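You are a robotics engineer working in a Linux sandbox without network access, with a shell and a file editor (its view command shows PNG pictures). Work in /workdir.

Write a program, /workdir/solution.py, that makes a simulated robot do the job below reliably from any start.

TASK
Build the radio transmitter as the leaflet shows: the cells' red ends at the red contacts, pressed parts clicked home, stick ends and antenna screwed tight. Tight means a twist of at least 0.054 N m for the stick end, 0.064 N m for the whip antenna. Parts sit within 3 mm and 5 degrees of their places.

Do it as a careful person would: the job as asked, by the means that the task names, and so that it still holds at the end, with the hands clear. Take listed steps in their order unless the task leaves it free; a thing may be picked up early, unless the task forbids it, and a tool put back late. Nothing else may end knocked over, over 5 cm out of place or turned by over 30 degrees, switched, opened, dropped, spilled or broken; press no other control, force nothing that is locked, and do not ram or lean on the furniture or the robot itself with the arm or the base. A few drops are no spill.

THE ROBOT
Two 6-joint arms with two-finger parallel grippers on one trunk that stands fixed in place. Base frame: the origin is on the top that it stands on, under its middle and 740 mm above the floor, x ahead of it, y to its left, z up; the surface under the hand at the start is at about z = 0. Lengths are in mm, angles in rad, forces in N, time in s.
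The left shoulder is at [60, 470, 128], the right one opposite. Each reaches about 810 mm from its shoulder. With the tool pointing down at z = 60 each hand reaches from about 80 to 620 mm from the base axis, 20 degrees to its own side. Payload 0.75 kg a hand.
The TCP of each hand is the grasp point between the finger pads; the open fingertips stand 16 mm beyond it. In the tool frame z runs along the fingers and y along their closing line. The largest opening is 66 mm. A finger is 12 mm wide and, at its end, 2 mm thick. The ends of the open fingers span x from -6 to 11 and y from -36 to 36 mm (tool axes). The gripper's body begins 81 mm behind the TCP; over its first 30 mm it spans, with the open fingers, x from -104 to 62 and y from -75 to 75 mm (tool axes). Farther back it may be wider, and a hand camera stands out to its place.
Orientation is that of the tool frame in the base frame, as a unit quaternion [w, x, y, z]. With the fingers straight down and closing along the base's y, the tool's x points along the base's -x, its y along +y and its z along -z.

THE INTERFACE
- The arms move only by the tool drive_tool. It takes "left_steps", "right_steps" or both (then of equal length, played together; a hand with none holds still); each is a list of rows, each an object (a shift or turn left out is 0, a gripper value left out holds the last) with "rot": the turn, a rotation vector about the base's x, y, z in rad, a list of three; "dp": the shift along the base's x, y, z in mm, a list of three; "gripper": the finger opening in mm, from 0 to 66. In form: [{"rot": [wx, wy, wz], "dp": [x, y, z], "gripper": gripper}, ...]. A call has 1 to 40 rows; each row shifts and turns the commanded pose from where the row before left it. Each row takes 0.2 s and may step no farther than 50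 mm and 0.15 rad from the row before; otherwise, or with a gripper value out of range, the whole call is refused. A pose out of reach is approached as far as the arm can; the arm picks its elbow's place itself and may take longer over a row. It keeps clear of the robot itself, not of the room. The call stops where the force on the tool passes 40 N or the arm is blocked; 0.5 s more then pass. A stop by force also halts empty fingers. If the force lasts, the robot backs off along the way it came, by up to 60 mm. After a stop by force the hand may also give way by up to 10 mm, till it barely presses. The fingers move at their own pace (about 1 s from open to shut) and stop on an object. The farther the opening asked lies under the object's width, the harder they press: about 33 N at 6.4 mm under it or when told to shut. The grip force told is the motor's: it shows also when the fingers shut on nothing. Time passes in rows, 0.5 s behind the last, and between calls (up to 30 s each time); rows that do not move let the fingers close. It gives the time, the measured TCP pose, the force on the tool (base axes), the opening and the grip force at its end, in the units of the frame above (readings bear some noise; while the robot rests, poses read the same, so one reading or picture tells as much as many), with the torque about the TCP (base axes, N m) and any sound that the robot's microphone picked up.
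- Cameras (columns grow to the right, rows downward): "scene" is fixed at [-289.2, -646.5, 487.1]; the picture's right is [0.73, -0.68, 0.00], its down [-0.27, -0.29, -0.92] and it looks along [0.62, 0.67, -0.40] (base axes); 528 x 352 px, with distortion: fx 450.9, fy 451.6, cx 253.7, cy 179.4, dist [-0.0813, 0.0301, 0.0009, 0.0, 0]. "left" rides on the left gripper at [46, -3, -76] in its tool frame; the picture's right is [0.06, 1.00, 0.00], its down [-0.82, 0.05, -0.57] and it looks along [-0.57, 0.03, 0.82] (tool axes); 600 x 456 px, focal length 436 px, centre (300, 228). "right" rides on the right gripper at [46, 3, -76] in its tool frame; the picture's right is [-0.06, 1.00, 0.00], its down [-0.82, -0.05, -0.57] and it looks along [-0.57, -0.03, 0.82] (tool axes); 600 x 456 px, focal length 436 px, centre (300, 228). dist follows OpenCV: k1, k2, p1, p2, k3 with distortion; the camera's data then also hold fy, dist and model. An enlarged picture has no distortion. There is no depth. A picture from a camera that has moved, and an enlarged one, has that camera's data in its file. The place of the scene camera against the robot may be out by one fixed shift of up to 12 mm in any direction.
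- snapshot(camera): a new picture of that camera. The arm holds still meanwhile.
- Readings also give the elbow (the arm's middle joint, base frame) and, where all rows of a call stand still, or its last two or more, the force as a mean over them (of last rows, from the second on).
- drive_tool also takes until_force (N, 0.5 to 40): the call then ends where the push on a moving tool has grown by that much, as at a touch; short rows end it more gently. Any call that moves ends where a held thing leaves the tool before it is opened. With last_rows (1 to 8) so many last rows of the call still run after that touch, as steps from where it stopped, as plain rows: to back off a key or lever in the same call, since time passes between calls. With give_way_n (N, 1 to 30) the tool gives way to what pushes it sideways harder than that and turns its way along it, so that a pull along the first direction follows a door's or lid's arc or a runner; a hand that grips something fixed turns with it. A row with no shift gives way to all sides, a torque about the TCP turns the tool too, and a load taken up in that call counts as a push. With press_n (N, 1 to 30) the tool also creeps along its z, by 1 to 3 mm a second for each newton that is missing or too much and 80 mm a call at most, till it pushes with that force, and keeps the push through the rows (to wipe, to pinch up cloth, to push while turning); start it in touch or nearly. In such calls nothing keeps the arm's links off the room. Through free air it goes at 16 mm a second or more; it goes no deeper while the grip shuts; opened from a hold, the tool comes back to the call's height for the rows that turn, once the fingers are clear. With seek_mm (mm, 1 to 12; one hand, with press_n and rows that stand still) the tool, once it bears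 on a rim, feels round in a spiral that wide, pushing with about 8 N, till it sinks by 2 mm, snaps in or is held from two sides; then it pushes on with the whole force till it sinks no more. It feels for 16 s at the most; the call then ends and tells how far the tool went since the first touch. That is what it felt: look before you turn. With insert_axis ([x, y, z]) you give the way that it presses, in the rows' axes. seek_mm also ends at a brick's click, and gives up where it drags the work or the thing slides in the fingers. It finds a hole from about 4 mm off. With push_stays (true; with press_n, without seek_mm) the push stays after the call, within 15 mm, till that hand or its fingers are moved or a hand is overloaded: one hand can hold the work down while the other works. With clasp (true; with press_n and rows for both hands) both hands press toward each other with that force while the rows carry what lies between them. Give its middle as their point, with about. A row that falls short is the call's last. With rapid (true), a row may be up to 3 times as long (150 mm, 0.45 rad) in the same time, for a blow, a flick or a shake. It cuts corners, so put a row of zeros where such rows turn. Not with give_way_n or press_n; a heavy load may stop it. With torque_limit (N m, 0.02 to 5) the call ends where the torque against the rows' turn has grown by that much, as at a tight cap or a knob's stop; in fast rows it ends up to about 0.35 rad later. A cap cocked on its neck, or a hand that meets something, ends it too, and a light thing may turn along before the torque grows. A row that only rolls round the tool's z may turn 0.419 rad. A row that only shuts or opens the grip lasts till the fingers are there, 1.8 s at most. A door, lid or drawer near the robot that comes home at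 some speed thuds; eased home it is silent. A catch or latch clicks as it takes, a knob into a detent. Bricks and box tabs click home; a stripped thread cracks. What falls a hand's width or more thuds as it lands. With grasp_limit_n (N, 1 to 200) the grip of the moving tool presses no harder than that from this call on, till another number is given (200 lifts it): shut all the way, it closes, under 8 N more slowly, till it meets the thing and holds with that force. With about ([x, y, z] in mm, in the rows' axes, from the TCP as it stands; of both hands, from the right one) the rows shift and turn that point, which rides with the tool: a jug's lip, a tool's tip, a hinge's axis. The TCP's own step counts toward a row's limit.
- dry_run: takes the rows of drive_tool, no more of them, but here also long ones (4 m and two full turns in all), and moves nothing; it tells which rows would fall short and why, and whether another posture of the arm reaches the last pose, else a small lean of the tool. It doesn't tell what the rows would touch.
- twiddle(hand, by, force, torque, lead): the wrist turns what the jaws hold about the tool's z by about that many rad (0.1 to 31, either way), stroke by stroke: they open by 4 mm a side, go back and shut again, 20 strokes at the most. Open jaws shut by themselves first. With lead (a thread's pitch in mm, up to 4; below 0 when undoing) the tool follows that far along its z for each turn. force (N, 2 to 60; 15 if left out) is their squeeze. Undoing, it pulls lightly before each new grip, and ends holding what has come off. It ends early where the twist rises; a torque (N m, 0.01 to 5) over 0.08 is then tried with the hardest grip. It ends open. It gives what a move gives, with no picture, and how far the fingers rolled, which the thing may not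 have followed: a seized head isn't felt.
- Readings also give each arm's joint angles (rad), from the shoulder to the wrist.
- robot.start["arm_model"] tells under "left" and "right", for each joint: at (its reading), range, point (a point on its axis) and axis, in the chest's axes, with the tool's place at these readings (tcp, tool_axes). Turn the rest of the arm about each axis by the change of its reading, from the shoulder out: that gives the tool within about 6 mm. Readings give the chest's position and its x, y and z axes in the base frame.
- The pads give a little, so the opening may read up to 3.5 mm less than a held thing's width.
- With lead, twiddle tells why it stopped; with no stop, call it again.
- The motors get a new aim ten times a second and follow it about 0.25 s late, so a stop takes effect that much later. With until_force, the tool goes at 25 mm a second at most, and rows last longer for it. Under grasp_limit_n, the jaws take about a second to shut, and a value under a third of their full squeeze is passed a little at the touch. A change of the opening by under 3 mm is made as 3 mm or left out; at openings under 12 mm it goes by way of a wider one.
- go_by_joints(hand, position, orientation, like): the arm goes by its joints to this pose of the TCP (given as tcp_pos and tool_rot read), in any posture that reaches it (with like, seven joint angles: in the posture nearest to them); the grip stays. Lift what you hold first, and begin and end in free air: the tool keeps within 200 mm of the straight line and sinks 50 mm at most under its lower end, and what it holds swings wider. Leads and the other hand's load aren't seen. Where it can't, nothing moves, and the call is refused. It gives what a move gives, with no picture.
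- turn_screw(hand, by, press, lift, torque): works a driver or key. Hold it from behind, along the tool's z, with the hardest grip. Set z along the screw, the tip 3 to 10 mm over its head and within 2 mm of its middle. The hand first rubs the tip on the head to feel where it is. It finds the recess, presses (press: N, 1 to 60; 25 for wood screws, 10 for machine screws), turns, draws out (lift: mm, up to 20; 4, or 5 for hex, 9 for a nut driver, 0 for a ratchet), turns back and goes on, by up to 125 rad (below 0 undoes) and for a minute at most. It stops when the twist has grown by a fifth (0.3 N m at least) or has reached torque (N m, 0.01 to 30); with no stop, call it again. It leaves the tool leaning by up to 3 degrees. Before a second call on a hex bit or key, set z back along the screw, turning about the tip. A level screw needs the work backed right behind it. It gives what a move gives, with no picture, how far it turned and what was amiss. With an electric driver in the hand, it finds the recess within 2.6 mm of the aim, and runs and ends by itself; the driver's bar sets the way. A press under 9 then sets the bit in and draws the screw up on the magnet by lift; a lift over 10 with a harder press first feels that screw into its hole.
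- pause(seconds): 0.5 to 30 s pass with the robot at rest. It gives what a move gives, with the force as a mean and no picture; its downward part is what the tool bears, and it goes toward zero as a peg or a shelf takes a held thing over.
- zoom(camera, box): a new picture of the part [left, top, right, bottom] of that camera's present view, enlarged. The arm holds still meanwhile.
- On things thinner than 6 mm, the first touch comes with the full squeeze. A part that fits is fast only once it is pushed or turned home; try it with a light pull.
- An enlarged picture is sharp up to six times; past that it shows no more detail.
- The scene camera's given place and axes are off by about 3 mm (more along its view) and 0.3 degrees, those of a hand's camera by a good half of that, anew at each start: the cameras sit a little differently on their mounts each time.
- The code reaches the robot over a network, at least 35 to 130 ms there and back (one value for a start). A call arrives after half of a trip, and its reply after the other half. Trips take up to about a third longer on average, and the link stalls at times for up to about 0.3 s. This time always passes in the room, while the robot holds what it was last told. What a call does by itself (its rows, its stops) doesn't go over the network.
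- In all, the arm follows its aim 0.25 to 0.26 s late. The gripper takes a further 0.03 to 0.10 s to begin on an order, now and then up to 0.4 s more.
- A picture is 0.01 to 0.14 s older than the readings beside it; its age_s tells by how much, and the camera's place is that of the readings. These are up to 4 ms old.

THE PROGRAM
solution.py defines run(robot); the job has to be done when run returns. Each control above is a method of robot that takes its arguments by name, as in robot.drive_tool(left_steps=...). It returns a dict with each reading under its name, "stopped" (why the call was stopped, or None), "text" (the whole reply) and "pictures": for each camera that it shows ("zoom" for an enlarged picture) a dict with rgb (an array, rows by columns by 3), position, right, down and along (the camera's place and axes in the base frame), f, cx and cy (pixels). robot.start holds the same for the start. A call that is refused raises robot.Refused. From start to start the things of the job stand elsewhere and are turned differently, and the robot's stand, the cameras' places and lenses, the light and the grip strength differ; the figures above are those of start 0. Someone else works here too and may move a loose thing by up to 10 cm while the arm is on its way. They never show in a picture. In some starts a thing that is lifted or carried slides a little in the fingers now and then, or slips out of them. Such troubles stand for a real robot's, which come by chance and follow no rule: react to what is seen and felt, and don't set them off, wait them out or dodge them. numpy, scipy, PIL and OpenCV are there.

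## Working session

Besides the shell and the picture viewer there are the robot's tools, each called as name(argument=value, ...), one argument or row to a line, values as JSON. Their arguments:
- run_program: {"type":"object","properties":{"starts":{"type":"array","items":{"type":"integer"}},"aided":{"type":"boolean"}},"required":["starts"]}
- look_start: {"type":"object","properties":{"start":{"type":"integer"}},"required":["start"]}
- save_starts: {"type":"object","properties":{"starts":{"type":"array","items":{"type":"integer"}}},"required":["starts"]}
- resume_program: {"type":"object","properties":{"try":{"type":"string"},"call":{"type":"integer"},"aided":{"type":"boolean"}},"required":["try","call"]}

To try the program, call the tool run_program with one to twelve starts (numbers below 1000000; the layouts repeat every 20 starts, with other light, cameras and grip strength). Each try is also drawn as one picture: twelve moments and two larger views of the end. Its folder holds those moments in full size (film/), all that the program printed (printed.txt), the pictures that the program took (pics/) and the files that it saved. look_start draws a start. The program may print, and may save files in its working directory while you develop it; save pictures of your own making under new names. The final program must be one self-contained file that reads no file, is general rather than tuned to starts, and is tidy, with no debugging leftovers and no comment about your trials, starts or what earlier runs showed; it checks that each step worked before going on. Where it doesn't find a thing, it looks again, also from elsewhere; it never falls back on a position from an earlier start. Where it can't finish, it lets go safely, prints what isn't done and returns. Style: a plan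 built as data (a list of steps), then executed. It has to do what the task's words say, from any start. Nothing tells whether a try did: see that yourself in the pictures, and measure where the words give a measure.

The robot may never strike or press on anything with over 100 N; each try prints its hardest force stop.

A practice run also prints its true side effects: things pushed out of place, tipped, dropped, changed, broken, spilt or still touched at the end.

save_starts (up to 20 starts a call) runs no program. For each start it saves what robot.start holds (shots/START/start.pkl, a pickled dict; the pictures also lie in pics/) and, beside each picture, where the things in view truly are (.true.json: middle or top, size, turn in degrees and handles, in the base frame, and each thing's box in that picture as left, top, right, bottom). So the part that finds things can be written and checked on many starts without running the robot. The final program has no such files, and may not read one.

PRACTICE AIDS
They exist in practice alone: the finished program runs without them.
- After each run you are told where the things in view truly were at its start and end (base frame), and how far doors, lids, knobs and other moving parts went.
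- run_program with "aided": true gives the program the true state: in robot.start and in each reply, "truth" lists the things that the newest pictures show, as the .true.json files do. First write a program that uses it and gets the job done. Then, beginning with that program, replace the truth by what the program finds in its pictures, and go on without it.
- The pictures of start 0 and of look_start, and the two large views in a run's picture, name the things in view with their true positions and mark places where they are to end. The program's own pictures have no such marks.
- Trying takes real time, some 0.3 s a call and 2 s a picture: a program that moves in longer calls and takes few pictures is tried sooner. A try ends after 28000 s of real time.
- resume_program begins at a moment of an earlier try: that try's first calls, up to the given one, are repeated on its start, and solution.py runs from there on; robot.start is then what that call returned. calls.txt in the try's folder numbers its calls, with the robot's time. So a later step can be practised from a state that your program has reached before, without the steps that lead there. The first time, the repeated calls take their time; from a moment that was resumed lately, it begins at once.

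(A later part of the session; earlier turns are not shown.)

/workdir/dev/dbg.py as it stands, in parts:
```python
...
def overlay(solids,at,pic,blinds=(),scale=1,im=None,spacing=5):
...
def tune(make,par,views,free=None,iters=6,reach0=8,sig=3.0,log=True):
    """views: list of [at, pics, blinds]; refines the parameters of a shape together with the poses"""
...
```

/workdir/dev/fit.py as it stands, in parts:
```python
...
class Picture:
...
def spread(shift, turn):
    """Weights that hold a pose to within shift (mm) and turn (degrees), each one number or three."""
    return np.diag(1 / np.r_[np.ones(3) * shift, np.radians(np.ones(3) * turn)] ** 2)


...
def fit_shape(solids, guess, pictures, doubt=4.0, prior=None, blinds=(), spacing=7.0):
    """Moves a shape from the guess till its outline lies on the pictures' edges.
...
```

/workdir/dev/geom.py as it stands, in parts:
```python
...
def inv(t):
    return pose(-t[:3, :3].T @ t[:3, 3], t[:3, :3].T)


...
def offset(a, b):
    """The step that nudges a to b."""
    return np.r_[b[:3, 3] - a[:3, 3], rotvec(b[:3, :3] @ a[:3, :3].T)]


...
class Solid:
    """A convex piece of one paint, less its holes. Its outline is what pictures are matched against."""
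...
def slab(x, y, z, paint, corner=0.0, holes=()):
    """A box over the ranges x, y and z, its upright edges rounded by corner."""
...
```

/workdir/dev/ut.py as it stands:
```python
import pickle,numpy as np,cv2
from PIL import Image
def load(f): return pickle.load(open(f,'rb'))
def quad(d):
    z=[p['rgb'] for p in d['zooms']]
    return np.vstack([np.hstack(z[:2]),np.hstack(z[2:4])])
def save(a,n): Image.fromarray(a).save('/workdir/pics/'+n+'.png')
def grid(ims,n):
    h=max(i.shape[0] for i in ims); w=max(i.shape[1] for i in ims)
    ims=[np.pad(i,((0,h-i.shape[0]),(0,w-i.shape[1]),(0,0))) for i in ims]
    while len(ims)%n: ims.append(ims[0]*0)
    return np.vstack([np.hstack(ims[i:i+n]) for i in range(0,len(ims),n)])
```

```bash
cd /workdir/dev; for d in ../runs/013_start[458]; do grep -v ^study $d/log.txt | cut -c1-330; grep ^study $d/log.txt | awk '{printf "%s ",$5}'; echo; done; cat > m_finger.py <<'E'
from dbg import *
np.set_printoptions(precision=2,suppress=True,linewidth=200)
def make(p,w):
    h=p['h']
    P=np.array([(h,0,16),(-h,0,16),(h,p['t0'],16),(-h,p['t0'],16),(p['a1'],0,-20),(-p['a2'],0,-20),(p['a1'],p['t'],-20),(-p['a2'],p['t'],-20)])+[3,0,0]
    return [Solid((P+[0,w/2+p['g'],0])*[1,s,1],'black') for s in(1,-1)]+[slab((-80,40),(s*(w/2-1),s*120)[::s],(-70,-20),'blind') for s in(1,-1)]
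if __name__=='__main__':
    V=[];M=[];S=[]
    for st in(2,4,5,8):
        D=load(f'../runs/013_start{st}/shots.pkl')
        for side,w,pics in D['F']: V.append([inv(D['cal'][side][1]),[Picture(p) for p in pics[:1]],[],round(w)]); M.append((st,side,w,D['cal'][side][1],D['cal'][side][2])); S.append(pics)
    par=dict(h=5.1,t0=1.6,a1=13,a2=10.5,t=10,g=.3)
    for v in V: v[0]=fit_shape(make(par,v[3]),v[0],v[1],2,prior=(v[0],spread(1.5,.3))).at
    for v,s in zip(V,S): v[1]=[Picture(p) for p in s]
    par=tune(make,par,V,iters=6,reach0=16,sig=2)
    for v,m in zip(V,M):
        g=inv(m[3]); f=fit_shape(make(par,v[3]),g,v[1],2,prior=(g,spread(1.5,.1)))
        print(m[:3],offset(m[3],inv(v[0]))*[1,1,1,57,57,57],offset(m[3],inv(f.at))*[1,1,1,57,57,57],round(f.share,2))
    save(grid([overlay(make(par,V[i][3]),V[i][0],V[i][1][k]) for i,k in((0,0),(2,0),(2,1))],3),'a')
E
python3 m_finger.py
```

```text
case? left 0.72 0.71 263 [331.78  87.05   4.19]
case? right 0.56 0.76 217 [355.97  87.19 -16.19]
first [345.34 103.48  -0.13] -88.11 [array([-0.82,  0.62, -0.32,  4.16,  1.32,  0.76]), array([-1.06, -0.4 , -0.42,  4.28, -0.06, -0.43])]
last [343.65 105.08  -0.7 ] -88.02 [array([-0.75,  0.34,  0.15,  3.97,  1.32,  0.8 ]), array([-1.2 , -0.39,  0.03,  5.  , -0.43, -1.01])] [array([ 0.22, -0.16,  1.78, -0.09, -0.18,  0.01]), array([-0.03, -0.24, -0.67,  0.04, -0.1 , -0.  ])] 64.19
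0.68 0.64 0.79 0.67 0.65 0.83 0.68 0.82 0.76 0.65 0.72 
case? left 0.84 0.79 323 [283.29   0.77   2.2 ]
case? right 0.86 0.79 336 [288.73  10.63   1.56]
first [284.22  15.37   0.55] 88.87 [array([-0.19,  0.14, -0.31,  1.54,  1.64, -0.48]), array([ 0.54,  0.21, -0.25, -0.06, -0.26,  0.35])]
last [283.88  15.15   0.3 ] 88.98 [array([-0.18,  0.25, -0.35,  1.41,  1.63, -0.53]), array([ 0.5 ,  0.21, -0.2 ,  0.04, -0.24,  0.17])] [array([ 0.73,  0.58, -1.49, -0.  , -0.11, -0.02]), array([ 1.11, -1.07,  1.24, -0.05, -0.16,  0.04])] 79.91
0.74 0.74 0.86 0.75 0.67 0.76 0.56 0.71 0.84 0.86 0.71 0.71 0.8 0.57 0.88 0.87 0.73 0.74 
case? left 0.75 0.69 278 [274.84  18.48  -4.63]
case? right 0.7 0.69 285 [266.32  21.25  -2.91]
first [266.86  16.47  -0.18] -74.5 [array([-0.36, -0.08, -0.29, -0.33, -1.11, -5.61]), array([-1.79, -0.01,  0.18,  2.21,  1.4 , -1.52])]
last [267.2   15.55  -0.02] -74.09 [array([-0.51,  0.18, -0.36, -0.26, -1.7 , -6.08]), array([-1.85, -0.28,  0.39,  2.15,  1.46, -1.97])] [array([ 1.12,  0.87, -2.05, -0.15, -0.11, -0.08]), array([-0.51,  0.08,  1.21,  0.13, -0.06, -0.02])] 84.5
0.7 0.37 0.35 0.7 0.71 0.76 0.69 0.78 0.79 0.86 0.72 0.66 0.7 0.69 0.87 0.87 0.7 0.69 
inl 0.51 med 0.87 h=5.57, t0=-1.72, a1=17.38, a2=8.73?, t=-7.11?, g=5.83?
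(2, 'right', 66.1) [  5.39  -0.63 -12.58  -0.3    0.07   0.13] [ 1.43 -0.75 -0.31 -0.    0.03  0.01] 0.37
(2, 'right', 44.1) [ 8.29 13.6  -3.19  9.09 -1.86 -0.51] [ 1.36 -0.56  0.08  0.    0.01  0.  ] 0.19
(2, 'right', 22.0) [-11.95   0.37 -38.56  -0.     9.83   1.02] [ 1.4   0.56  0.86 -0.    0.    0.  ] 0.07
(2, 'left', 66.1) [ 9.41 18.81 -9.39  8.02 -2.71  3.58] [ 1.21 -0.57  0.26 -0.   -0.02  0.  ] 0.25
(2, 'left', 44.1) [ -9.23 -12.43 -28.68  -3.52   8.79  -2.54] [ 1.21  0.73  1.17 -0.    0.01  0.  ] 0.15
(2, 'left', 22.0) [ -2.87 -15.86 -11.78  -9.28   4.23  -0.84] [ 0.93  0.43  0.2  -0.    0.   -0.  ] 0.12
(4, 'right', 65.9) [  5.26  -9.3  -21.43  -2.96   1.54  -1.36] [ 1.78 -0.34  0.01  0.   -0.05  0.01] 0.35
(4, 'right', 44.0) [ -5.29  12.49 -23.08   5.18   6.7    1.99] [ 1.51 -0.28  0.23  0.01  0.02 -0.01] 0.21
(4, 'right', 22.1) [ -5.87  16.37 -14.58   9.71   6.02   1.29] [1.79 0.51 0.58 0.   0.   0.  ] 0.15
(4, 'left', 65.9) [  6.96   2.35 -16.33   2.13   0.03   0.31] [ 1.9  -0.07 -0.03 -0.01 -0.09 -0.  ] 0.38
(4, 'left', 44.0) [  9.17  -2.77 -23.61  -0.19   0.57  -0.07] [ 1.57 -0.07  0.41 -0.01  0.02  0.  ] 0.28
(4, 'left', 22.1) [ -8.51 -15.53 -13.82  -9.23   7.51  -1.61] [ 1.6   0.46  0.65  0.    0.   -0.  ] 0.11
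(5, 'right', 66.0) [  5.4   -1.1  -11.72  -0.46  -0.21  -0.17] [ 1.39 -0.28 -0.16 -0.   -0.08  0.  ] 0.39
(5, 'right', 43.9) [ 8.14 12.29 -2.5   8.86 -2.09 -0.86] [ 1.2  -0.26 -0.05  0.    0.01  0.  ] 0.25
(5, 'right', 22.1) [-13.59   8.65 -16.66   5.59   7.02   1.17] [ 1.5   0.54  0.71 -0.    0.    0.  ] 0.1
(5, 'left', 66.0) [  5.57   1.7  -11.52   0.49  -0.47   0.4 ] [ 1.48 -0.11 -1.19  0.01 -0.06 -0.04] 0.36
(5, 'left', 43.9) [  6.97 -12.62  -3.18  -8.83  -1.53   0.77] [ 1.24  0.14 -0.78  0.    0.02 -0.02] 0.25
(5, 'left', 22.1) [ -6.07 -14.6  -15.3   -8.66   6.01  -1.08] [ 1.23 -0.33  0.65  0.    0.   -0.  ] 0.11
(8, 'right', 65.9) [  5.8   -1.33 -11.08  -0.72  -0.82  -0.34] [ 0.92  0.17 -0.03  0.   -0.03 -0.01] 0.27
(8, 'right', 44.1) [  9.04   9.21 -11.91   5.15  -1.38  -0.57] [ 0.91  0.08 -0.2  -0.   -0.   -0.01] 0.28
(8, 'right', 22.0) [ -6.73  17.19 -16.13   9.7    6.59   1.41] [ 1.05 -0.18 -0.36  0.    0.    0.  ] 0.12
(8, 'left', 65.9) [  5.45   0.96 -11.4    0.59  -0.62   0.22] [ 1.12  0.12 -1.37 -0.01 -0.02  0.03] 0.25
(8, 'left', 44.1) [  7.33 -13.31  -2.75  -8.73  -1.94   0.75] [ 1.11 -0.21 -1.43 -0.    0.02 -0.01] 0.27
(8, 'left', 22.0) [-12.93  -8.88 -16.99  -5.2    5.81  -1.06] [ 0.67  0.01  0.05 -0.    0.   -0.  ] 0.06
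```

View /workdir/pics/a.png

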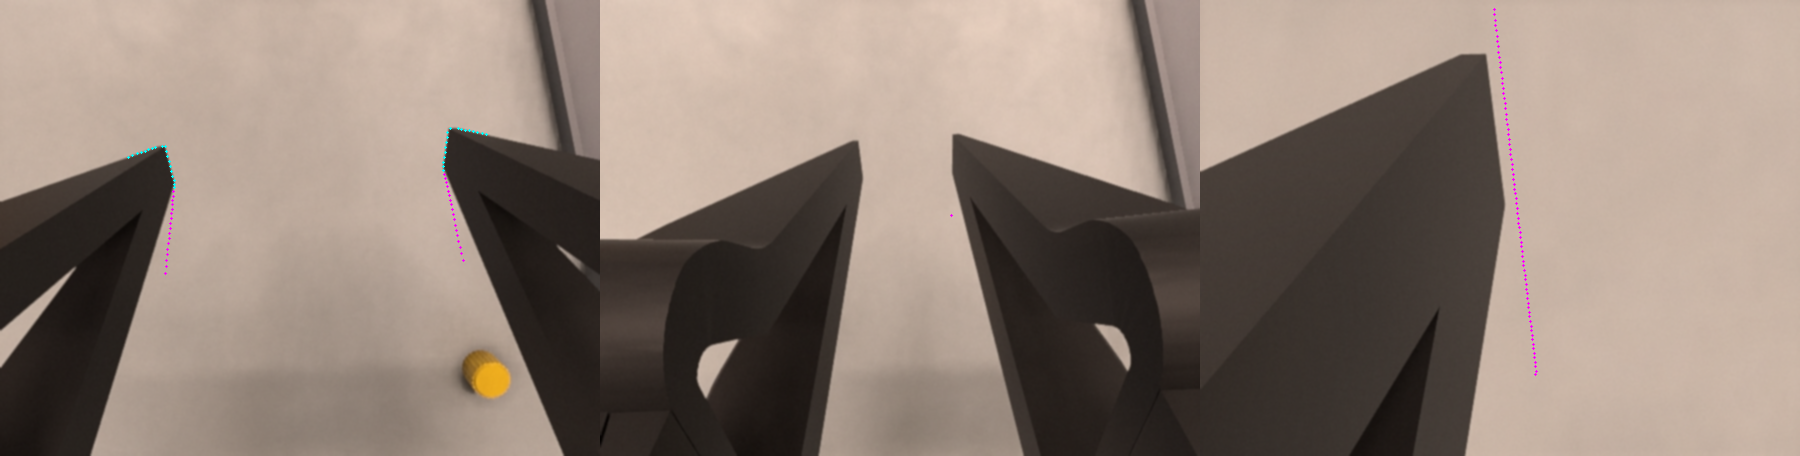

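```bash
cd /workdir/dev; wc -l *.py; cat mk.sh; cat geom.py kin.py
```

```text
  192 arm.py
   54 ba0.py
   39 base.py
   78 bench.py
   55 dbg.py
   33 e1.py
   80 e2.py
   15 e3.py
   17 e4.py
   95 find.py
  157 fit.py
  163 geom.py
   21 k1.py
   35 k2.py
   29 k3.py
   34 k4.py
   11 k5.py
   22 k6.py
   52 kin.py
   19 kin0.py
   37 m_case.py
   11 m_case2.py
   19 m_finger.py
   56 m_parts.py
    7 plot.py
   65 shapes.py
   19 t_case.py
   12 ut.py
 1427 total
#!/bin/bash
# joins modules into solution.py
cd /workdir/dev; cat "$@" | grep -v -E '^from (geom|fit|kin|arm|shapes|find|bench|parts|job|work) import' > ../solution.py
import math
from itertools import pairwise

import cv2
import numpy as np
from scipy.optimize import least_squares
from scipy.spatial import ConvexHull
from scipy.spatial.transform import Rotation

import pickle, time, traceback  # dev
np.set_printoptions(precision=2, suppress=True, linewidth=200)  # dev
LOG, VIEWS, DEG = [], [], np.array([1, 1, 1, 57.3, 57.3, 57.3])  # dev
def note(*a):  # dev
    if not LOG: return  # dev
    print(*[round(x, 2) if isinstance(x, float) else x for x in a], file=LOG[0], flush=True)  # dev
# ---------------------------------------------------------------- poses

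X, Y, Z = np.eye(3)


def rot(vector):
    return Rotation.from_rotvec(np.asarray(vector, float)).as_matrix()


def rotvec(matrix):
    return Rotation.from_matrix(matrix).as_rotvec()


def pose(position=(0, 0, 0), turn=None):
    out = np.eye(4)
    out[:3, 3] = position
    if turn is not None:
        out[:3, :3] = turn
    return out


def flat(x, y, z=0.0, yaw=0.0):
    return pose((x, y, z), rot(Z * yaw))


def inv(t):
    return pose(-t[:3, :3].T @ t[:3, 3], t[:3, :3].T)


def apply(t, points):
    return np.asarray(points, float) @ t[:3, :3].T + t[:3, 3]


def nudge(t, step):
    """The pose t shifted by step[:3] and turned by step[3:] about its own origin."""
    return pose(t[:3, 3] + step[:3], rot(step[3:]) @ t[:3, :3])


def offset(a, b):
    """The step that nudges a to b."""
    return np.r_[b[:3, 3] - a[:3, 3], rotvec(b[:3, :3] @ a[:3, :3].T)]


def norm(v):
    return float(np.linalg.norm(v))


def unit(v):
    return np.asarray(v, float) / max(norm(v), 1e-9)


def wrap(angle, period=2 * math.pi):
    return (angle + period / 2) % period - period / 2


def heading(v):
    return math.atan2(v[1], v[0])


def swing(a, b):
    """The smallest rotation that takes direction a to direction b."""
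    axis = np.cross(unit(a), unit(b))
    return rot(unit(axis) * math.atan2(norm(axis), float(unit(a) @ unit(b))))


# ---------------------------------------------------------------- shapes


class Solid:
    """A convex piece of one paint, less its holes. Its outline is what pictures are matched against."""

    def __init__(self, points, paint, holes=()):
        self.points, self.paint, self.holes = np.asarray(points, float), paint, list(holes)
        hull = ConvexHull(self.points)
        normals = hull.equations[:, :3]
        self.planes = np.unique(hull.equations.round(5), axis=0)
        face, corner = np.nonzero(hull.neighbors > np.arange(len(normals))[:, None])
        other = hull.neighbors[face, corner]
        bent = np.einsum("ij,ij->i", normals[face], normals[other]) < 0.99995
        face, corner, other = face[bent], corner[bent], other[bent]
        self.a = self.points[hull.simplices[face, (corner + 1) % 3]]
        self.b = self.points[hull.simplices[face, (corner + 2) % 3]]
        self.sides = normals[face], normals[other]
        self.centre = (self.points.min(0) + self.points.max(0)) / 2
        self.radius = np.linalg.norm(self.points - self.centre, axis=1).max()

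    def moved(self, t):
        return Solid(apply(t, self.points), self.paint, [hole.moved(t) for hole in self.holes])

    def span(self, eye, rays):
        """How far each unit ray from the eye runs till it enters the piece, and till it leaves it."""
        enter, leave = np.full((2, len(rays)), np.inf)
        to = self.centre - eye
        near = np.nonzero(to @ to - (rays @ to) ** 2 < self.radius ** 2)[0]
        if len(near):
            slope = rays[near] @ self.planes[:, :3].T
            t = -(self.planes[:, :3] @ eye + self.planes[:, 3]) / np.where(slope == 0, 1e-12, slope)
            first, last = np.where(slope < 0, t, -np.inf).max(1), np.where(slope < 0, np.inf, t).min(1)
            for hole in self.holes:
                start, end = hole.span(eye, rays[near])
                first = np.where(start < first + 0.01, np.maximum(first, end), first)
            enter[near], leave[near] = np.where((first < last - 0.01) & (first > 0), first, np.inf), last
        return enter, leave

    def edges(self, eye):
        """The edges that may bound the piece as seen from the eye, a point beside each, and which side that is on."""
        facing = [np.einsum("ij,ij->i", side, eye - self.a) > 0 for side in self.sides]
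        yield self.a[facing[0] != facing[1]], self.b[facing[0] != facing[1]], self.centre, 1
        for hole in self.holes:
            mouth = np.einsum("ij,ij->i", *hole.sides) < 0.5
            yield hole.a[mouth], hole.b[mouth], hole.centre, -1

    def distance(self, points):
        """Roughly how far points lie outside the piece."""
        return (points @ self.planes[:, :3].T + self.planes[:, 3]).max(-1)


def slab(x, y, z, paint, corner=0.0, holes=()):
    """A box over the ranges x, y and z, its upright edges rounded by corner."""
    ring = [(cx + corner * math.cos(a), cy + corner * math.sin(a))
            for k, (cx, cy) in enumerate([(x[1] - corner, y[1] - corner), (x[0] + corner, y[1] - corner),
                                          (x[0] + corner, y[0] + corner), (x[1] - corner, y[0] + corner)])
            for a in (k + np.linspace(0, 1, 5 if corner else 1)) * math.pi / 2]
    return Solid([(px, py, pz) for px, py in ring for pz in z], paint, holes)


def lathe(profile, paint, at=(0, 0), sides=32, holes=()):
    """An upright round piece; the profile lists (radius, height)."""
    angles = np.arange(sides) * 2 * math.pi / sides
    return Solid([(at[0] + r * math.cos(a), at[1] + r * math.sin(a), z) for r, z in profile for a in angles],
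                 paint, holes)


def bar(profile, span, paint, place=None):
    """A profile of (x, z) drawn out along y, then placed."""
    points = [(x, y, z) for x, z in profile for y in span]
    return Solid(points if place is None else apply(place, points), paint)


def fence(centre, inner, wall, z, lead, paint):
    """Four walls round a pocket of half sizes inner, their top inner edges bevelled by lead."""
    walls = []
    for k in range(4):
        near, half = inner[k % 2], inner[1 - k % 2] + wall
        profile = [(near, z[0]), (near + wall, z[0]), (near + wall, z[1]), (near + lead[0], z[1]),
                   (near, z[1] - lead[1])]
        walls.append(bar(profile, (-half, half), paint, flat(*centre, 0, k * math.pi / 2)))
    return walls
from geom import *

# ---------------------------------------------------------------- the arms' geometry

SHOULDER = {"left": np.array([60.0, 470.0, 128.0]), "right": np.array([60.0, -470.0, 128.0])}
UPPER_ARM, FOREARM, HAND = np.array([60.0, 0.0, 300.0]), 300.0, 199.7
LIMITS = np.array([[-1.335, -1.7, 0.42, -3.0, 0.12, -3.05], [1.335, 1.17, 3.05, 3.0, 2.15, 3.05]])
TOOL = rot(Y * math.pi / 2)


def chain(side, q):
    """The tool's pose, and each joint's axis and a point on it."""
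    turn, point = np.eye(3), SHOULDER[side]
    axes, points = [], []
    for axis, angle, link in zip((Z, Y, Y, X, Y, X), q - (0, 0, math.pi / 2, 0, 0, 0),
                                 (0 * X, UPPER_ARM, FOREARM * X, 0 * X, 0 * X, HAND * X)):
        axes.append(turn @ axis)
        points.append(point)
        i, j = (1, 2) if axis is X else (2, 0) if axis is Y else (0, 1)
        step = np.eye(3)
        step[i, i] = step[j, j] = math.cos(angle)
        step[j, i], step[i, j] = math.sin(angle), -math.sin(angle)
        turn = turn @ step
        point = point + turn @ link
    return pose(point, turn @ TOOL), np.array(axes), np.array(points)


def forward(side, q):
    return chain(side, q)[0]


def jacobian(side, q):
    tool, axes, points = chain(side, q)
    return np.c_[np.cross(axes, tool[:3, 3] - points), axes].T


def backward(side, tool):
    """Joint angles for a tool pose; beyond the reach the arm comes out straight."""
    wrist = tool[:3, 3] - HAND * tool[:3, 2] - SHOULDER[side]
    waist, span, upper = heading(wrist), norm(wrist), norm(UPPER_ARM)
    crank = math.atan2(UPPER_ARM[0], UPPER_ARM[2])
    bend = math.acos(np.clip((span ** 2 - upper ** 2 - FOREARM ** 2) / (2 * upper * FOREARM), -1, 1))
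    lift = math.atan2(norm(wrist[:2]), wrist[2]) - crank \
        - math.atan2(FOREARM * math.sin(bend), upper + FOREARM * math.cos(bend))
    m = (rot(Z * waist) @ rot(Y * (lift + bend + crank - math.pi / 2))).T @ tool[:3, :3] @ TOOL.T
    return np.array([waist, lift, bend + crank, math.atan2(m[1, 0], -m[2, 0]),
                     math.acos(np.clip(m[0, 0], -1, 1)), math.atan2(m[0, 1], m[0, 2])])


def grip_turn(azimuth, lean=0.0):
    """A tool pointing down, its camera toward azimuth; lean swings the fingertips to the camera's side."""
    return rot(Z * (azimuth - math.pi)) @ rot(Y * lean) @ np.diag([-1.0, 1.0, -1.0])
```

```bash
cd /workdir/dev; cat fit.py shapes.py
```

```text
from geom import *

# ---------------------------------------------------------------- matching shapes to pictures

HUES = {"red": (1, -.6, -.4), "blue": (-.7, -.3, 1), "green": (-.6, 1, -.4), "yellow": (.55, .45, -1),
        "orange": (1, -.1, -.9)}


def tone(paint, rgb):
    """How much colours look like a paint; only differences of it mean anything."""
    light = rgb.mean(-1) + 12
    if paint in HUES:
        return np.clip(rgb @ np.array(HUES[paint], np.float32) / light, -0.2, 1.0)
    return {"black": -0.6, "white": 0.6}.get(paint, 0.0) * np.log(light)


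class Picture:
    def __init__(self, data):
        self.rgb = cv2.GaussianBlur(data["rgb"].astype(np.float32), (0, 0), 0.8)
        self.f, self.middle = data["f"], np.array([data["cx"], data["cy"]])
        self.size = np.array(self.rgb.shape[1::-1])

    def project(self, points):
        """Pixels of points given in the camera's frame."""
        return self.f * points[..., :2] / np.maximum(points[..., 2:], 1.0) + self.middle

    def rays(self, pixels):
        pixels = np.asarray(pixels, float)
        rays = np.concatenate([(pixels - self.middle) / self.f, np.ones(pixels.shape[:-1] + (1,))], -1)
        return rays / np.linalg.norm(rays, axis=-1, keepdims=True)

    def colours(self, pixels):
        return cv2.remap(self.rgb, np.float32(pixels - 0.5), None, cv2.INTER_LINEAR, borderMode=cv2.BORDER_REPLICATE)


def first_hits(solids, at, rays):
    """Index and distance of the piece that each camera ray meets first (-1: none)."""
    eye = inv(at)[:3, 3]
    depths = np.array([s.span(eye, rays @ at[:3, :3])[0] for s in solids])
    return np.where(np.isfinite(depths.min(0)), depths.argmin(0), -1), depths.min(0)


def outline(solids, at, picture, blinds=(), spacing=7.0):
    """Visible outline points of a shape posed at `at` in the camera's frame.

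    Gives the points, their outward directions in the picture, and the paints inside and outside.
    blinds lists (solids, pose) of other things that may stand in the way.
    """
    eye = inv(at)[:3, 3]
    points, normals, owners = [], [], []
    for k, (a, b, beside, side) in ((k, e) for k, s in enumerate(solids) if s.paint != "blind" for e in s.edges(eye)):
        pa, pb = picture.project(apply(at, a)), picture.project(apply(at, b))
        length = np.minimum(np.linalg.norm(pb - pa, axis=1), 4000) + 1e-6
        ends = np.cumsum(length)
        along = np.arange(spacing / 2, length.sum(), spacing)
        e = np.searchsorted(ends, along)
        share = ((along - ends[e]) / length[e] + 1)[:, None]
        normal = (pb - pa)[e][:, ::-1] * (1, -1)
        normal /= np.linalg.norm(normal, axis=1, keepdims=True) + 1e-9
        outward = side * np.einsum("ij,ij->i", normal, pa[e] - picture.project(apply(at, beside)))
        points.append(a[e] + (b - a)[e] * share)
        normals.append(normal * np.sign(outward)[:, None])
        owners.append(np.full(len(e), k))
    points, normals, owners = map(np.concatenate, (points, normals, owners))
    seen = apply(at, points)
    pixels = picture.project(seen)
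    keep = (seen[:, 2] > 20) & np.all((pixels > 6) & (pixels < picture.size - 6), axis=1)
    points, normals, owners, pixels, seen = (v[keep] for v in (points, normals, owners, pixels, seen))
    far = np.linalg.norm(seen, axis=1)
    rays = picture.rays(pixels[None] + np.array([-0.3, 0.3, -2.0, 2.0])[:, None, None] * normals).reshape(-1, 3)
    hits = first_hits(solids, at, rays)[0].reshape(4, -1)
    paints = np.array([s.paint for s in solids] + ["none"])[hits]
    keep = (hits[0] == owners) & (paints[0] == paints[2]) & (paints[1] == paints[3])
    keep &= (paints[0] != paints[1]) & (paints[1] != "blind")
    for others, where in blinds:
        keep &= np.all(first_hits(others, where, rays[2 * len(far):])[1].reshape(2, -1) > far - 1, axis=0)
    return points[keep], normals[keep], paints[0][keep], paints[1][keep]


def match(picture, pixels, normals, inside, outside, reach):
    """The edge that suits each outline point best within reach: its distance in pixels and its strength."""
    step = max(1.0, reach / 24)
    count = int(reach / step) + 4
    along = np.arange(-count, count + 1) * step
    grid = pixels[:, None] + along[None, :, None] * normals[:, None]
    beside = normals[:, None, ::-1] * (1.2, -1.2)
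    colours = (picture.colours(grid) + picture.colours(grid + beside) + picture.colours(grid - beside)) / 3
    change = np.linalg.norm(colours[:, 2:] - colours[:, :-2], axis=2)
    before, here, after = change[:, :-2], change[:, 1:-1], change[:, 2:]
    strength = np.zeros_like(here)
    for paints, sign in ((inside, 1), (outside, -1)):
        for paint in set(paints):
            rows = paints == paint
            if paint == "steel":
                tones = tone("white", colours[rows])
                strength[rows] += np.abs(tones[:, :-4] - tones[:, 4:]) * (2 if sign > 0 else 0.5)
            else:
                tones = tone(paint, colours[rows])
                strength[rows] += sign * (tones[:, :-4] - tones[:, 4:])
    strength = np.where((here >= before) & (here > after) & (here > 3), np.clip(strength, 0, 0.8), 0)
    best = (np.sqrt(strength) * np.exp(-(along[2:-2] / reach) ** 2)).argmax(1)
    pick = np.arange(len(best)), best
    bend = np.minimum(before[pick] + after[pick] - 2 * here[pick], -1e-6)
    fine = np.clip(0.5 * (before[pick] - after[pick]) / bend, -0.5, 0.5)
    return along[2:-2][best] + fine * step, strength[pick]


def spread(shift, turn):
    """Weights that hold a pose to within shift (mm) and turn (degrees), each one number or three."""
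    return np.diag(1 / np.r_[np.ones(3) * shift, np.radians(np.ones(3) * turn)] ** 2)


class Fit:
    """A shape's pose in the camera's frame, with how much of its outline the pictures bear out."""

    def __init__(self, at, share, count, weights):
        self.at, self.share, self.count, self.weights = at, share, count, weights


def fit_shape(solids, guess, pictures, doubt=4.0, prior=None, blinds=(), spacing=7.0):
    """Moves a shape from the guess till its outline lies on the pictures' edges.

    doubt: how far off the guess may be, in mm. prior: (pose, weights) in the camera's frame.
    """
    at = guess
    anchor, hold = prior or (guess, spread(15, 10))
    share, count, weights = 0.0, 0, hold
    for stage in range(12):
        distance = max(norm(apply(at, solids[0].centre)), 40)
        reaches = [max(2.5, doubt * 0.55 ** stage * p.f / distance) for p in pictures]
        rows = []
        for picture, reach in zip(pictures, reaches):
            points, normals, inside, outside = outline(solids, at, picture, blinds, spacing * (1 if reach < 6 else 1.5))
            if len(points):
                pixels = picture.project(apply(at, points))
                shift, strength = match(picture, pixels, normals, inside, outside, reach)
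                edge = (pixels + shift[:, None] * normals - picture.middle) / picture.f
                rows.append(np.c_[points, normals, edge, np.minimum(strength / 0.3, 1) * (strength > 0.04),
                                  np.tile([picture.f, reach], (len(points), 1))])
        if not rows or sum(map(len, rows)) < 8:
            return Fit(at, 0.0, 0, hold)
        rows = np.vstack(rows)
        points, normals, edge, trust, f, reach = rows[:, :3], rows[:, 3:5], rows[:, 5:7], *rows[:, 7:].T
        for scale in (1.0, 0.6, 0.4, 0.3):
            seen = apply(at, points)
            plane = seen[:, :2] / seen[:, 2:]
            miss = f * np.einsum("ij,ij->i", normals, edge - plane)
            slope = np.c_[normals, -np.einsum("ij,ij->i", normals, plane)] * (f / seen[:, 2])[:, None]
            jacobian = np.c_[slope, np.cross(seen - at[:3, 3], slope)]
            weight = trust / (1 + (miss / (reach * scale)) ** 2) ** 2 / (0.8 * reach) ** 2
            weights = jacobian.T @ (jacobian * weight[:, None]) + hold
            at = nudge(at, np.linalg.solve(weights, jacobian.T @ (weight * miss) + hold @ offset(at, anchor)))
        good = (trust > 0.15) & (np.abs(miss) < 1.0 + f / 1500)
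        share, count = float(good.mean()), int(good.sum())
        if max(reaches) <= 2.5:
            break
    return Fit(at, share, count, weights)
from geom import *

# ---------------------------------------------------------------- the kit's shapes, each about the middle of its foot


def case_floor():
    """What lies inside the open case."""
    solids = [slab((-82, 82), (-60, 60), (3, 6.5), "green"), slab((-10, 10), (25, 33), (6.5, 7), "blind")]
    solids += fence((0, 16), (14.5, 18.5), 2.6, (6.5, 11.5), (1.5, 2.5), "black")
    for side, paint in ((-1, "red"), (1, "blue")):
        solids += fence((50 * side, 20), (23.4, 23.4), 2.7, (6.5, 14.55), (1.5, 2.5), paint)
        for end, contact in ((1, "red"), (-1, "black")):
            solids.append(bar([(33.15, 6.5), (37.6, 6.5), (37.6, 25.5), (36.6, 25.5), (33.15, 23.8)], (-8, 8), contact,
                              flat(42 * side, -38, 0, (1 - end) * math.pi / 2)))
            x = 42 * side + 22 * end
            solids.append(slab((x - 3, x + 3), (-47.25, -28.75), (6.5, 10.25), "grey"))
            solids += [bar([(9.25, 6.5), (12.5, 6.5), (12.5, 21.8), (11.5, 21.8), (9.25, 18.8)], (-3, 3), "grey",
                           flat(x, -38, 0, k * math.pi / 2)) for k in (-1, 1)]
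    return solids


def case_shell():
    """The case's walls and the three posts that stand out of it."""
    solids = [bar([(near - 3, 3), (near, 3), (near, 30), (near - 3, 30)], (8 - half, half - 8), "black",
                  flat(0, 0, 0, k * math.pi / 2)) for k, (near, half) in enumerate([(88, 66), (66, 88)] * 2)]
    for side in (-1, 1):
        solids.append(slab(sorted((88 * side, 94 * side)), (-50, 42), (0, 28), "blind"))
        solids += [slab(sorted((80 * side, 88 * side)), sorted((58 * end, 66 * end)), (0, 30), "blind")
                   for end in (-1, 1)]
        solids += [lathe([(5.5, 6.5), (5.5, 30), (4, 35)], "blind", (74 * side, 54), 12),
                   lathe([(2.76, 30), (2.76, 41.8), (1.76, 42.8)], "steel", (74 * side, 54), 24)]
    return solids + [lathe([(6, 6.5), (6, 30)], "blind", (0, 54), 12), lathe([(4.77, 30), (4.77, 35.1)], "yellow", (0, 54), 24),
                     lathe([(3.08, 35.1), (3.08, 41.9), (2.08, 42.9)], "yellow", (0, 54), 24)]


def gimbal_shape(paint):
    ring = lathe([(20.2, 20.8), (20.2, 29.6), (19, 30.8)], paint, sides=48,
                 holes=[lathe([(15.95, 20.8), (15.95, 30.8)], paint, sides=48)])
    return [slab((-22.9, 22.9), (-22.9, 22.9), (0, 20.8), "black", 0.6), ring,
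            lathe([(13.5, 20.8), (13.5, 28.6), (9.5, 30.8), (4.5, 32.6)], "black"),
            lathe([(4.5, 28), (4.5, 35.6)], "black", sides=16),
            lathe([(2.05, 35.6), (2.05, 43.1), (0.85, 44.3)], "steel", sides=16),
            *(lathe([(1.9, 20), (1.9, 21.5)], "white", (x, y), 16) for x in (-19.2, 19.2) for y in (-19.2, 19.2))]


def plate_shape():
    holes = [lathe([(r, 0), (r, 3.1)], "white", at, 48 if r > 10 else 24)
             for r, at in ((20.9, (-50, 20)), (20.9, (50, 20)), (5.15, (-74, 54)), (5.15, (74, 54)), (5.55, (0, 54)))]
    return [slab((-88, 88), (-66, 66), (0, 3.1), "white", 7.1, holes), slab((-11, 11), (-9, 33), (3.1, 16.2), "white", 3),
            lathe([(6, 15), (6, 16.25)], "black", (0, 20)), *fence((0, -36), (29.5, 15.5), 2.6, (3.1, 6.85), (1.5, 2.5), "black")]


MODULE = [slab((-13.07, 13.07), (-17.05, 17.05), (3.3, 14.5), "orange", 0.5), slab((-14.05, 14.05), (-18, 18), (0, 3.3), "blue"),
          *(slab((x - 0.95, x + 0.95), (-15.05, 15.05), (14.5, 17.75), "orange") for x in range(-10, 11, 5))]
SCREEN = [slab((-29, 29), (-14.9, 14.9), (0, 11.5), "black", 0.3), slab((-25.15, 25.15), (-11.55, 11.55), (11, 11.9), "green")]
CELL = [lathe([(8.1, -32.4), (8.87, -31.6), (8.87, 22.3)], "green", sides=40),
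        lathe([(9, 22.3), (9, 31.4), (8.2, 32.2)], "red", sides=40),
        lathe([(4.1, 32.2), (4.1, 32.5)], "white", sides=24), lathe([(7.2, -32.5), (7.2, -31.4)], "white")]
KNOB = [lathe([(8.27, 0), (8.5, 0.6), (8.5, 13.5), (8.27, 14.1), (7.2, 15.1)], "yellow", sides=48)]
STICK = [lathe([(5.8, 0), (6, 0.5), (6, 18.5), (5.8, 19), (4.9, 20)], "steel", sides=40)]
ANTENNA = [lathe([(7.3, 0), (7.65, 0.6), (7.65, 13.25), (7.3, 13.85)], "yellow", sides=40),
           lathe([(5.87, 13.85), (4.65, 65.5), (3, 69)], "black")]
FINGER = Solid([(8.1, 0.3, 16), (-2.1, 0.3, 16), (8.1, 1.9, 16), (-2.1, 1.9, 16), (24, 0.3, -60), (-15, 0.3, -60),
                (28, 19, -60), (-15, 19, -60)], "black")
FINGERS = [FINGER, Solid(FINGER.points * (1, -1, 1), "black")]
```

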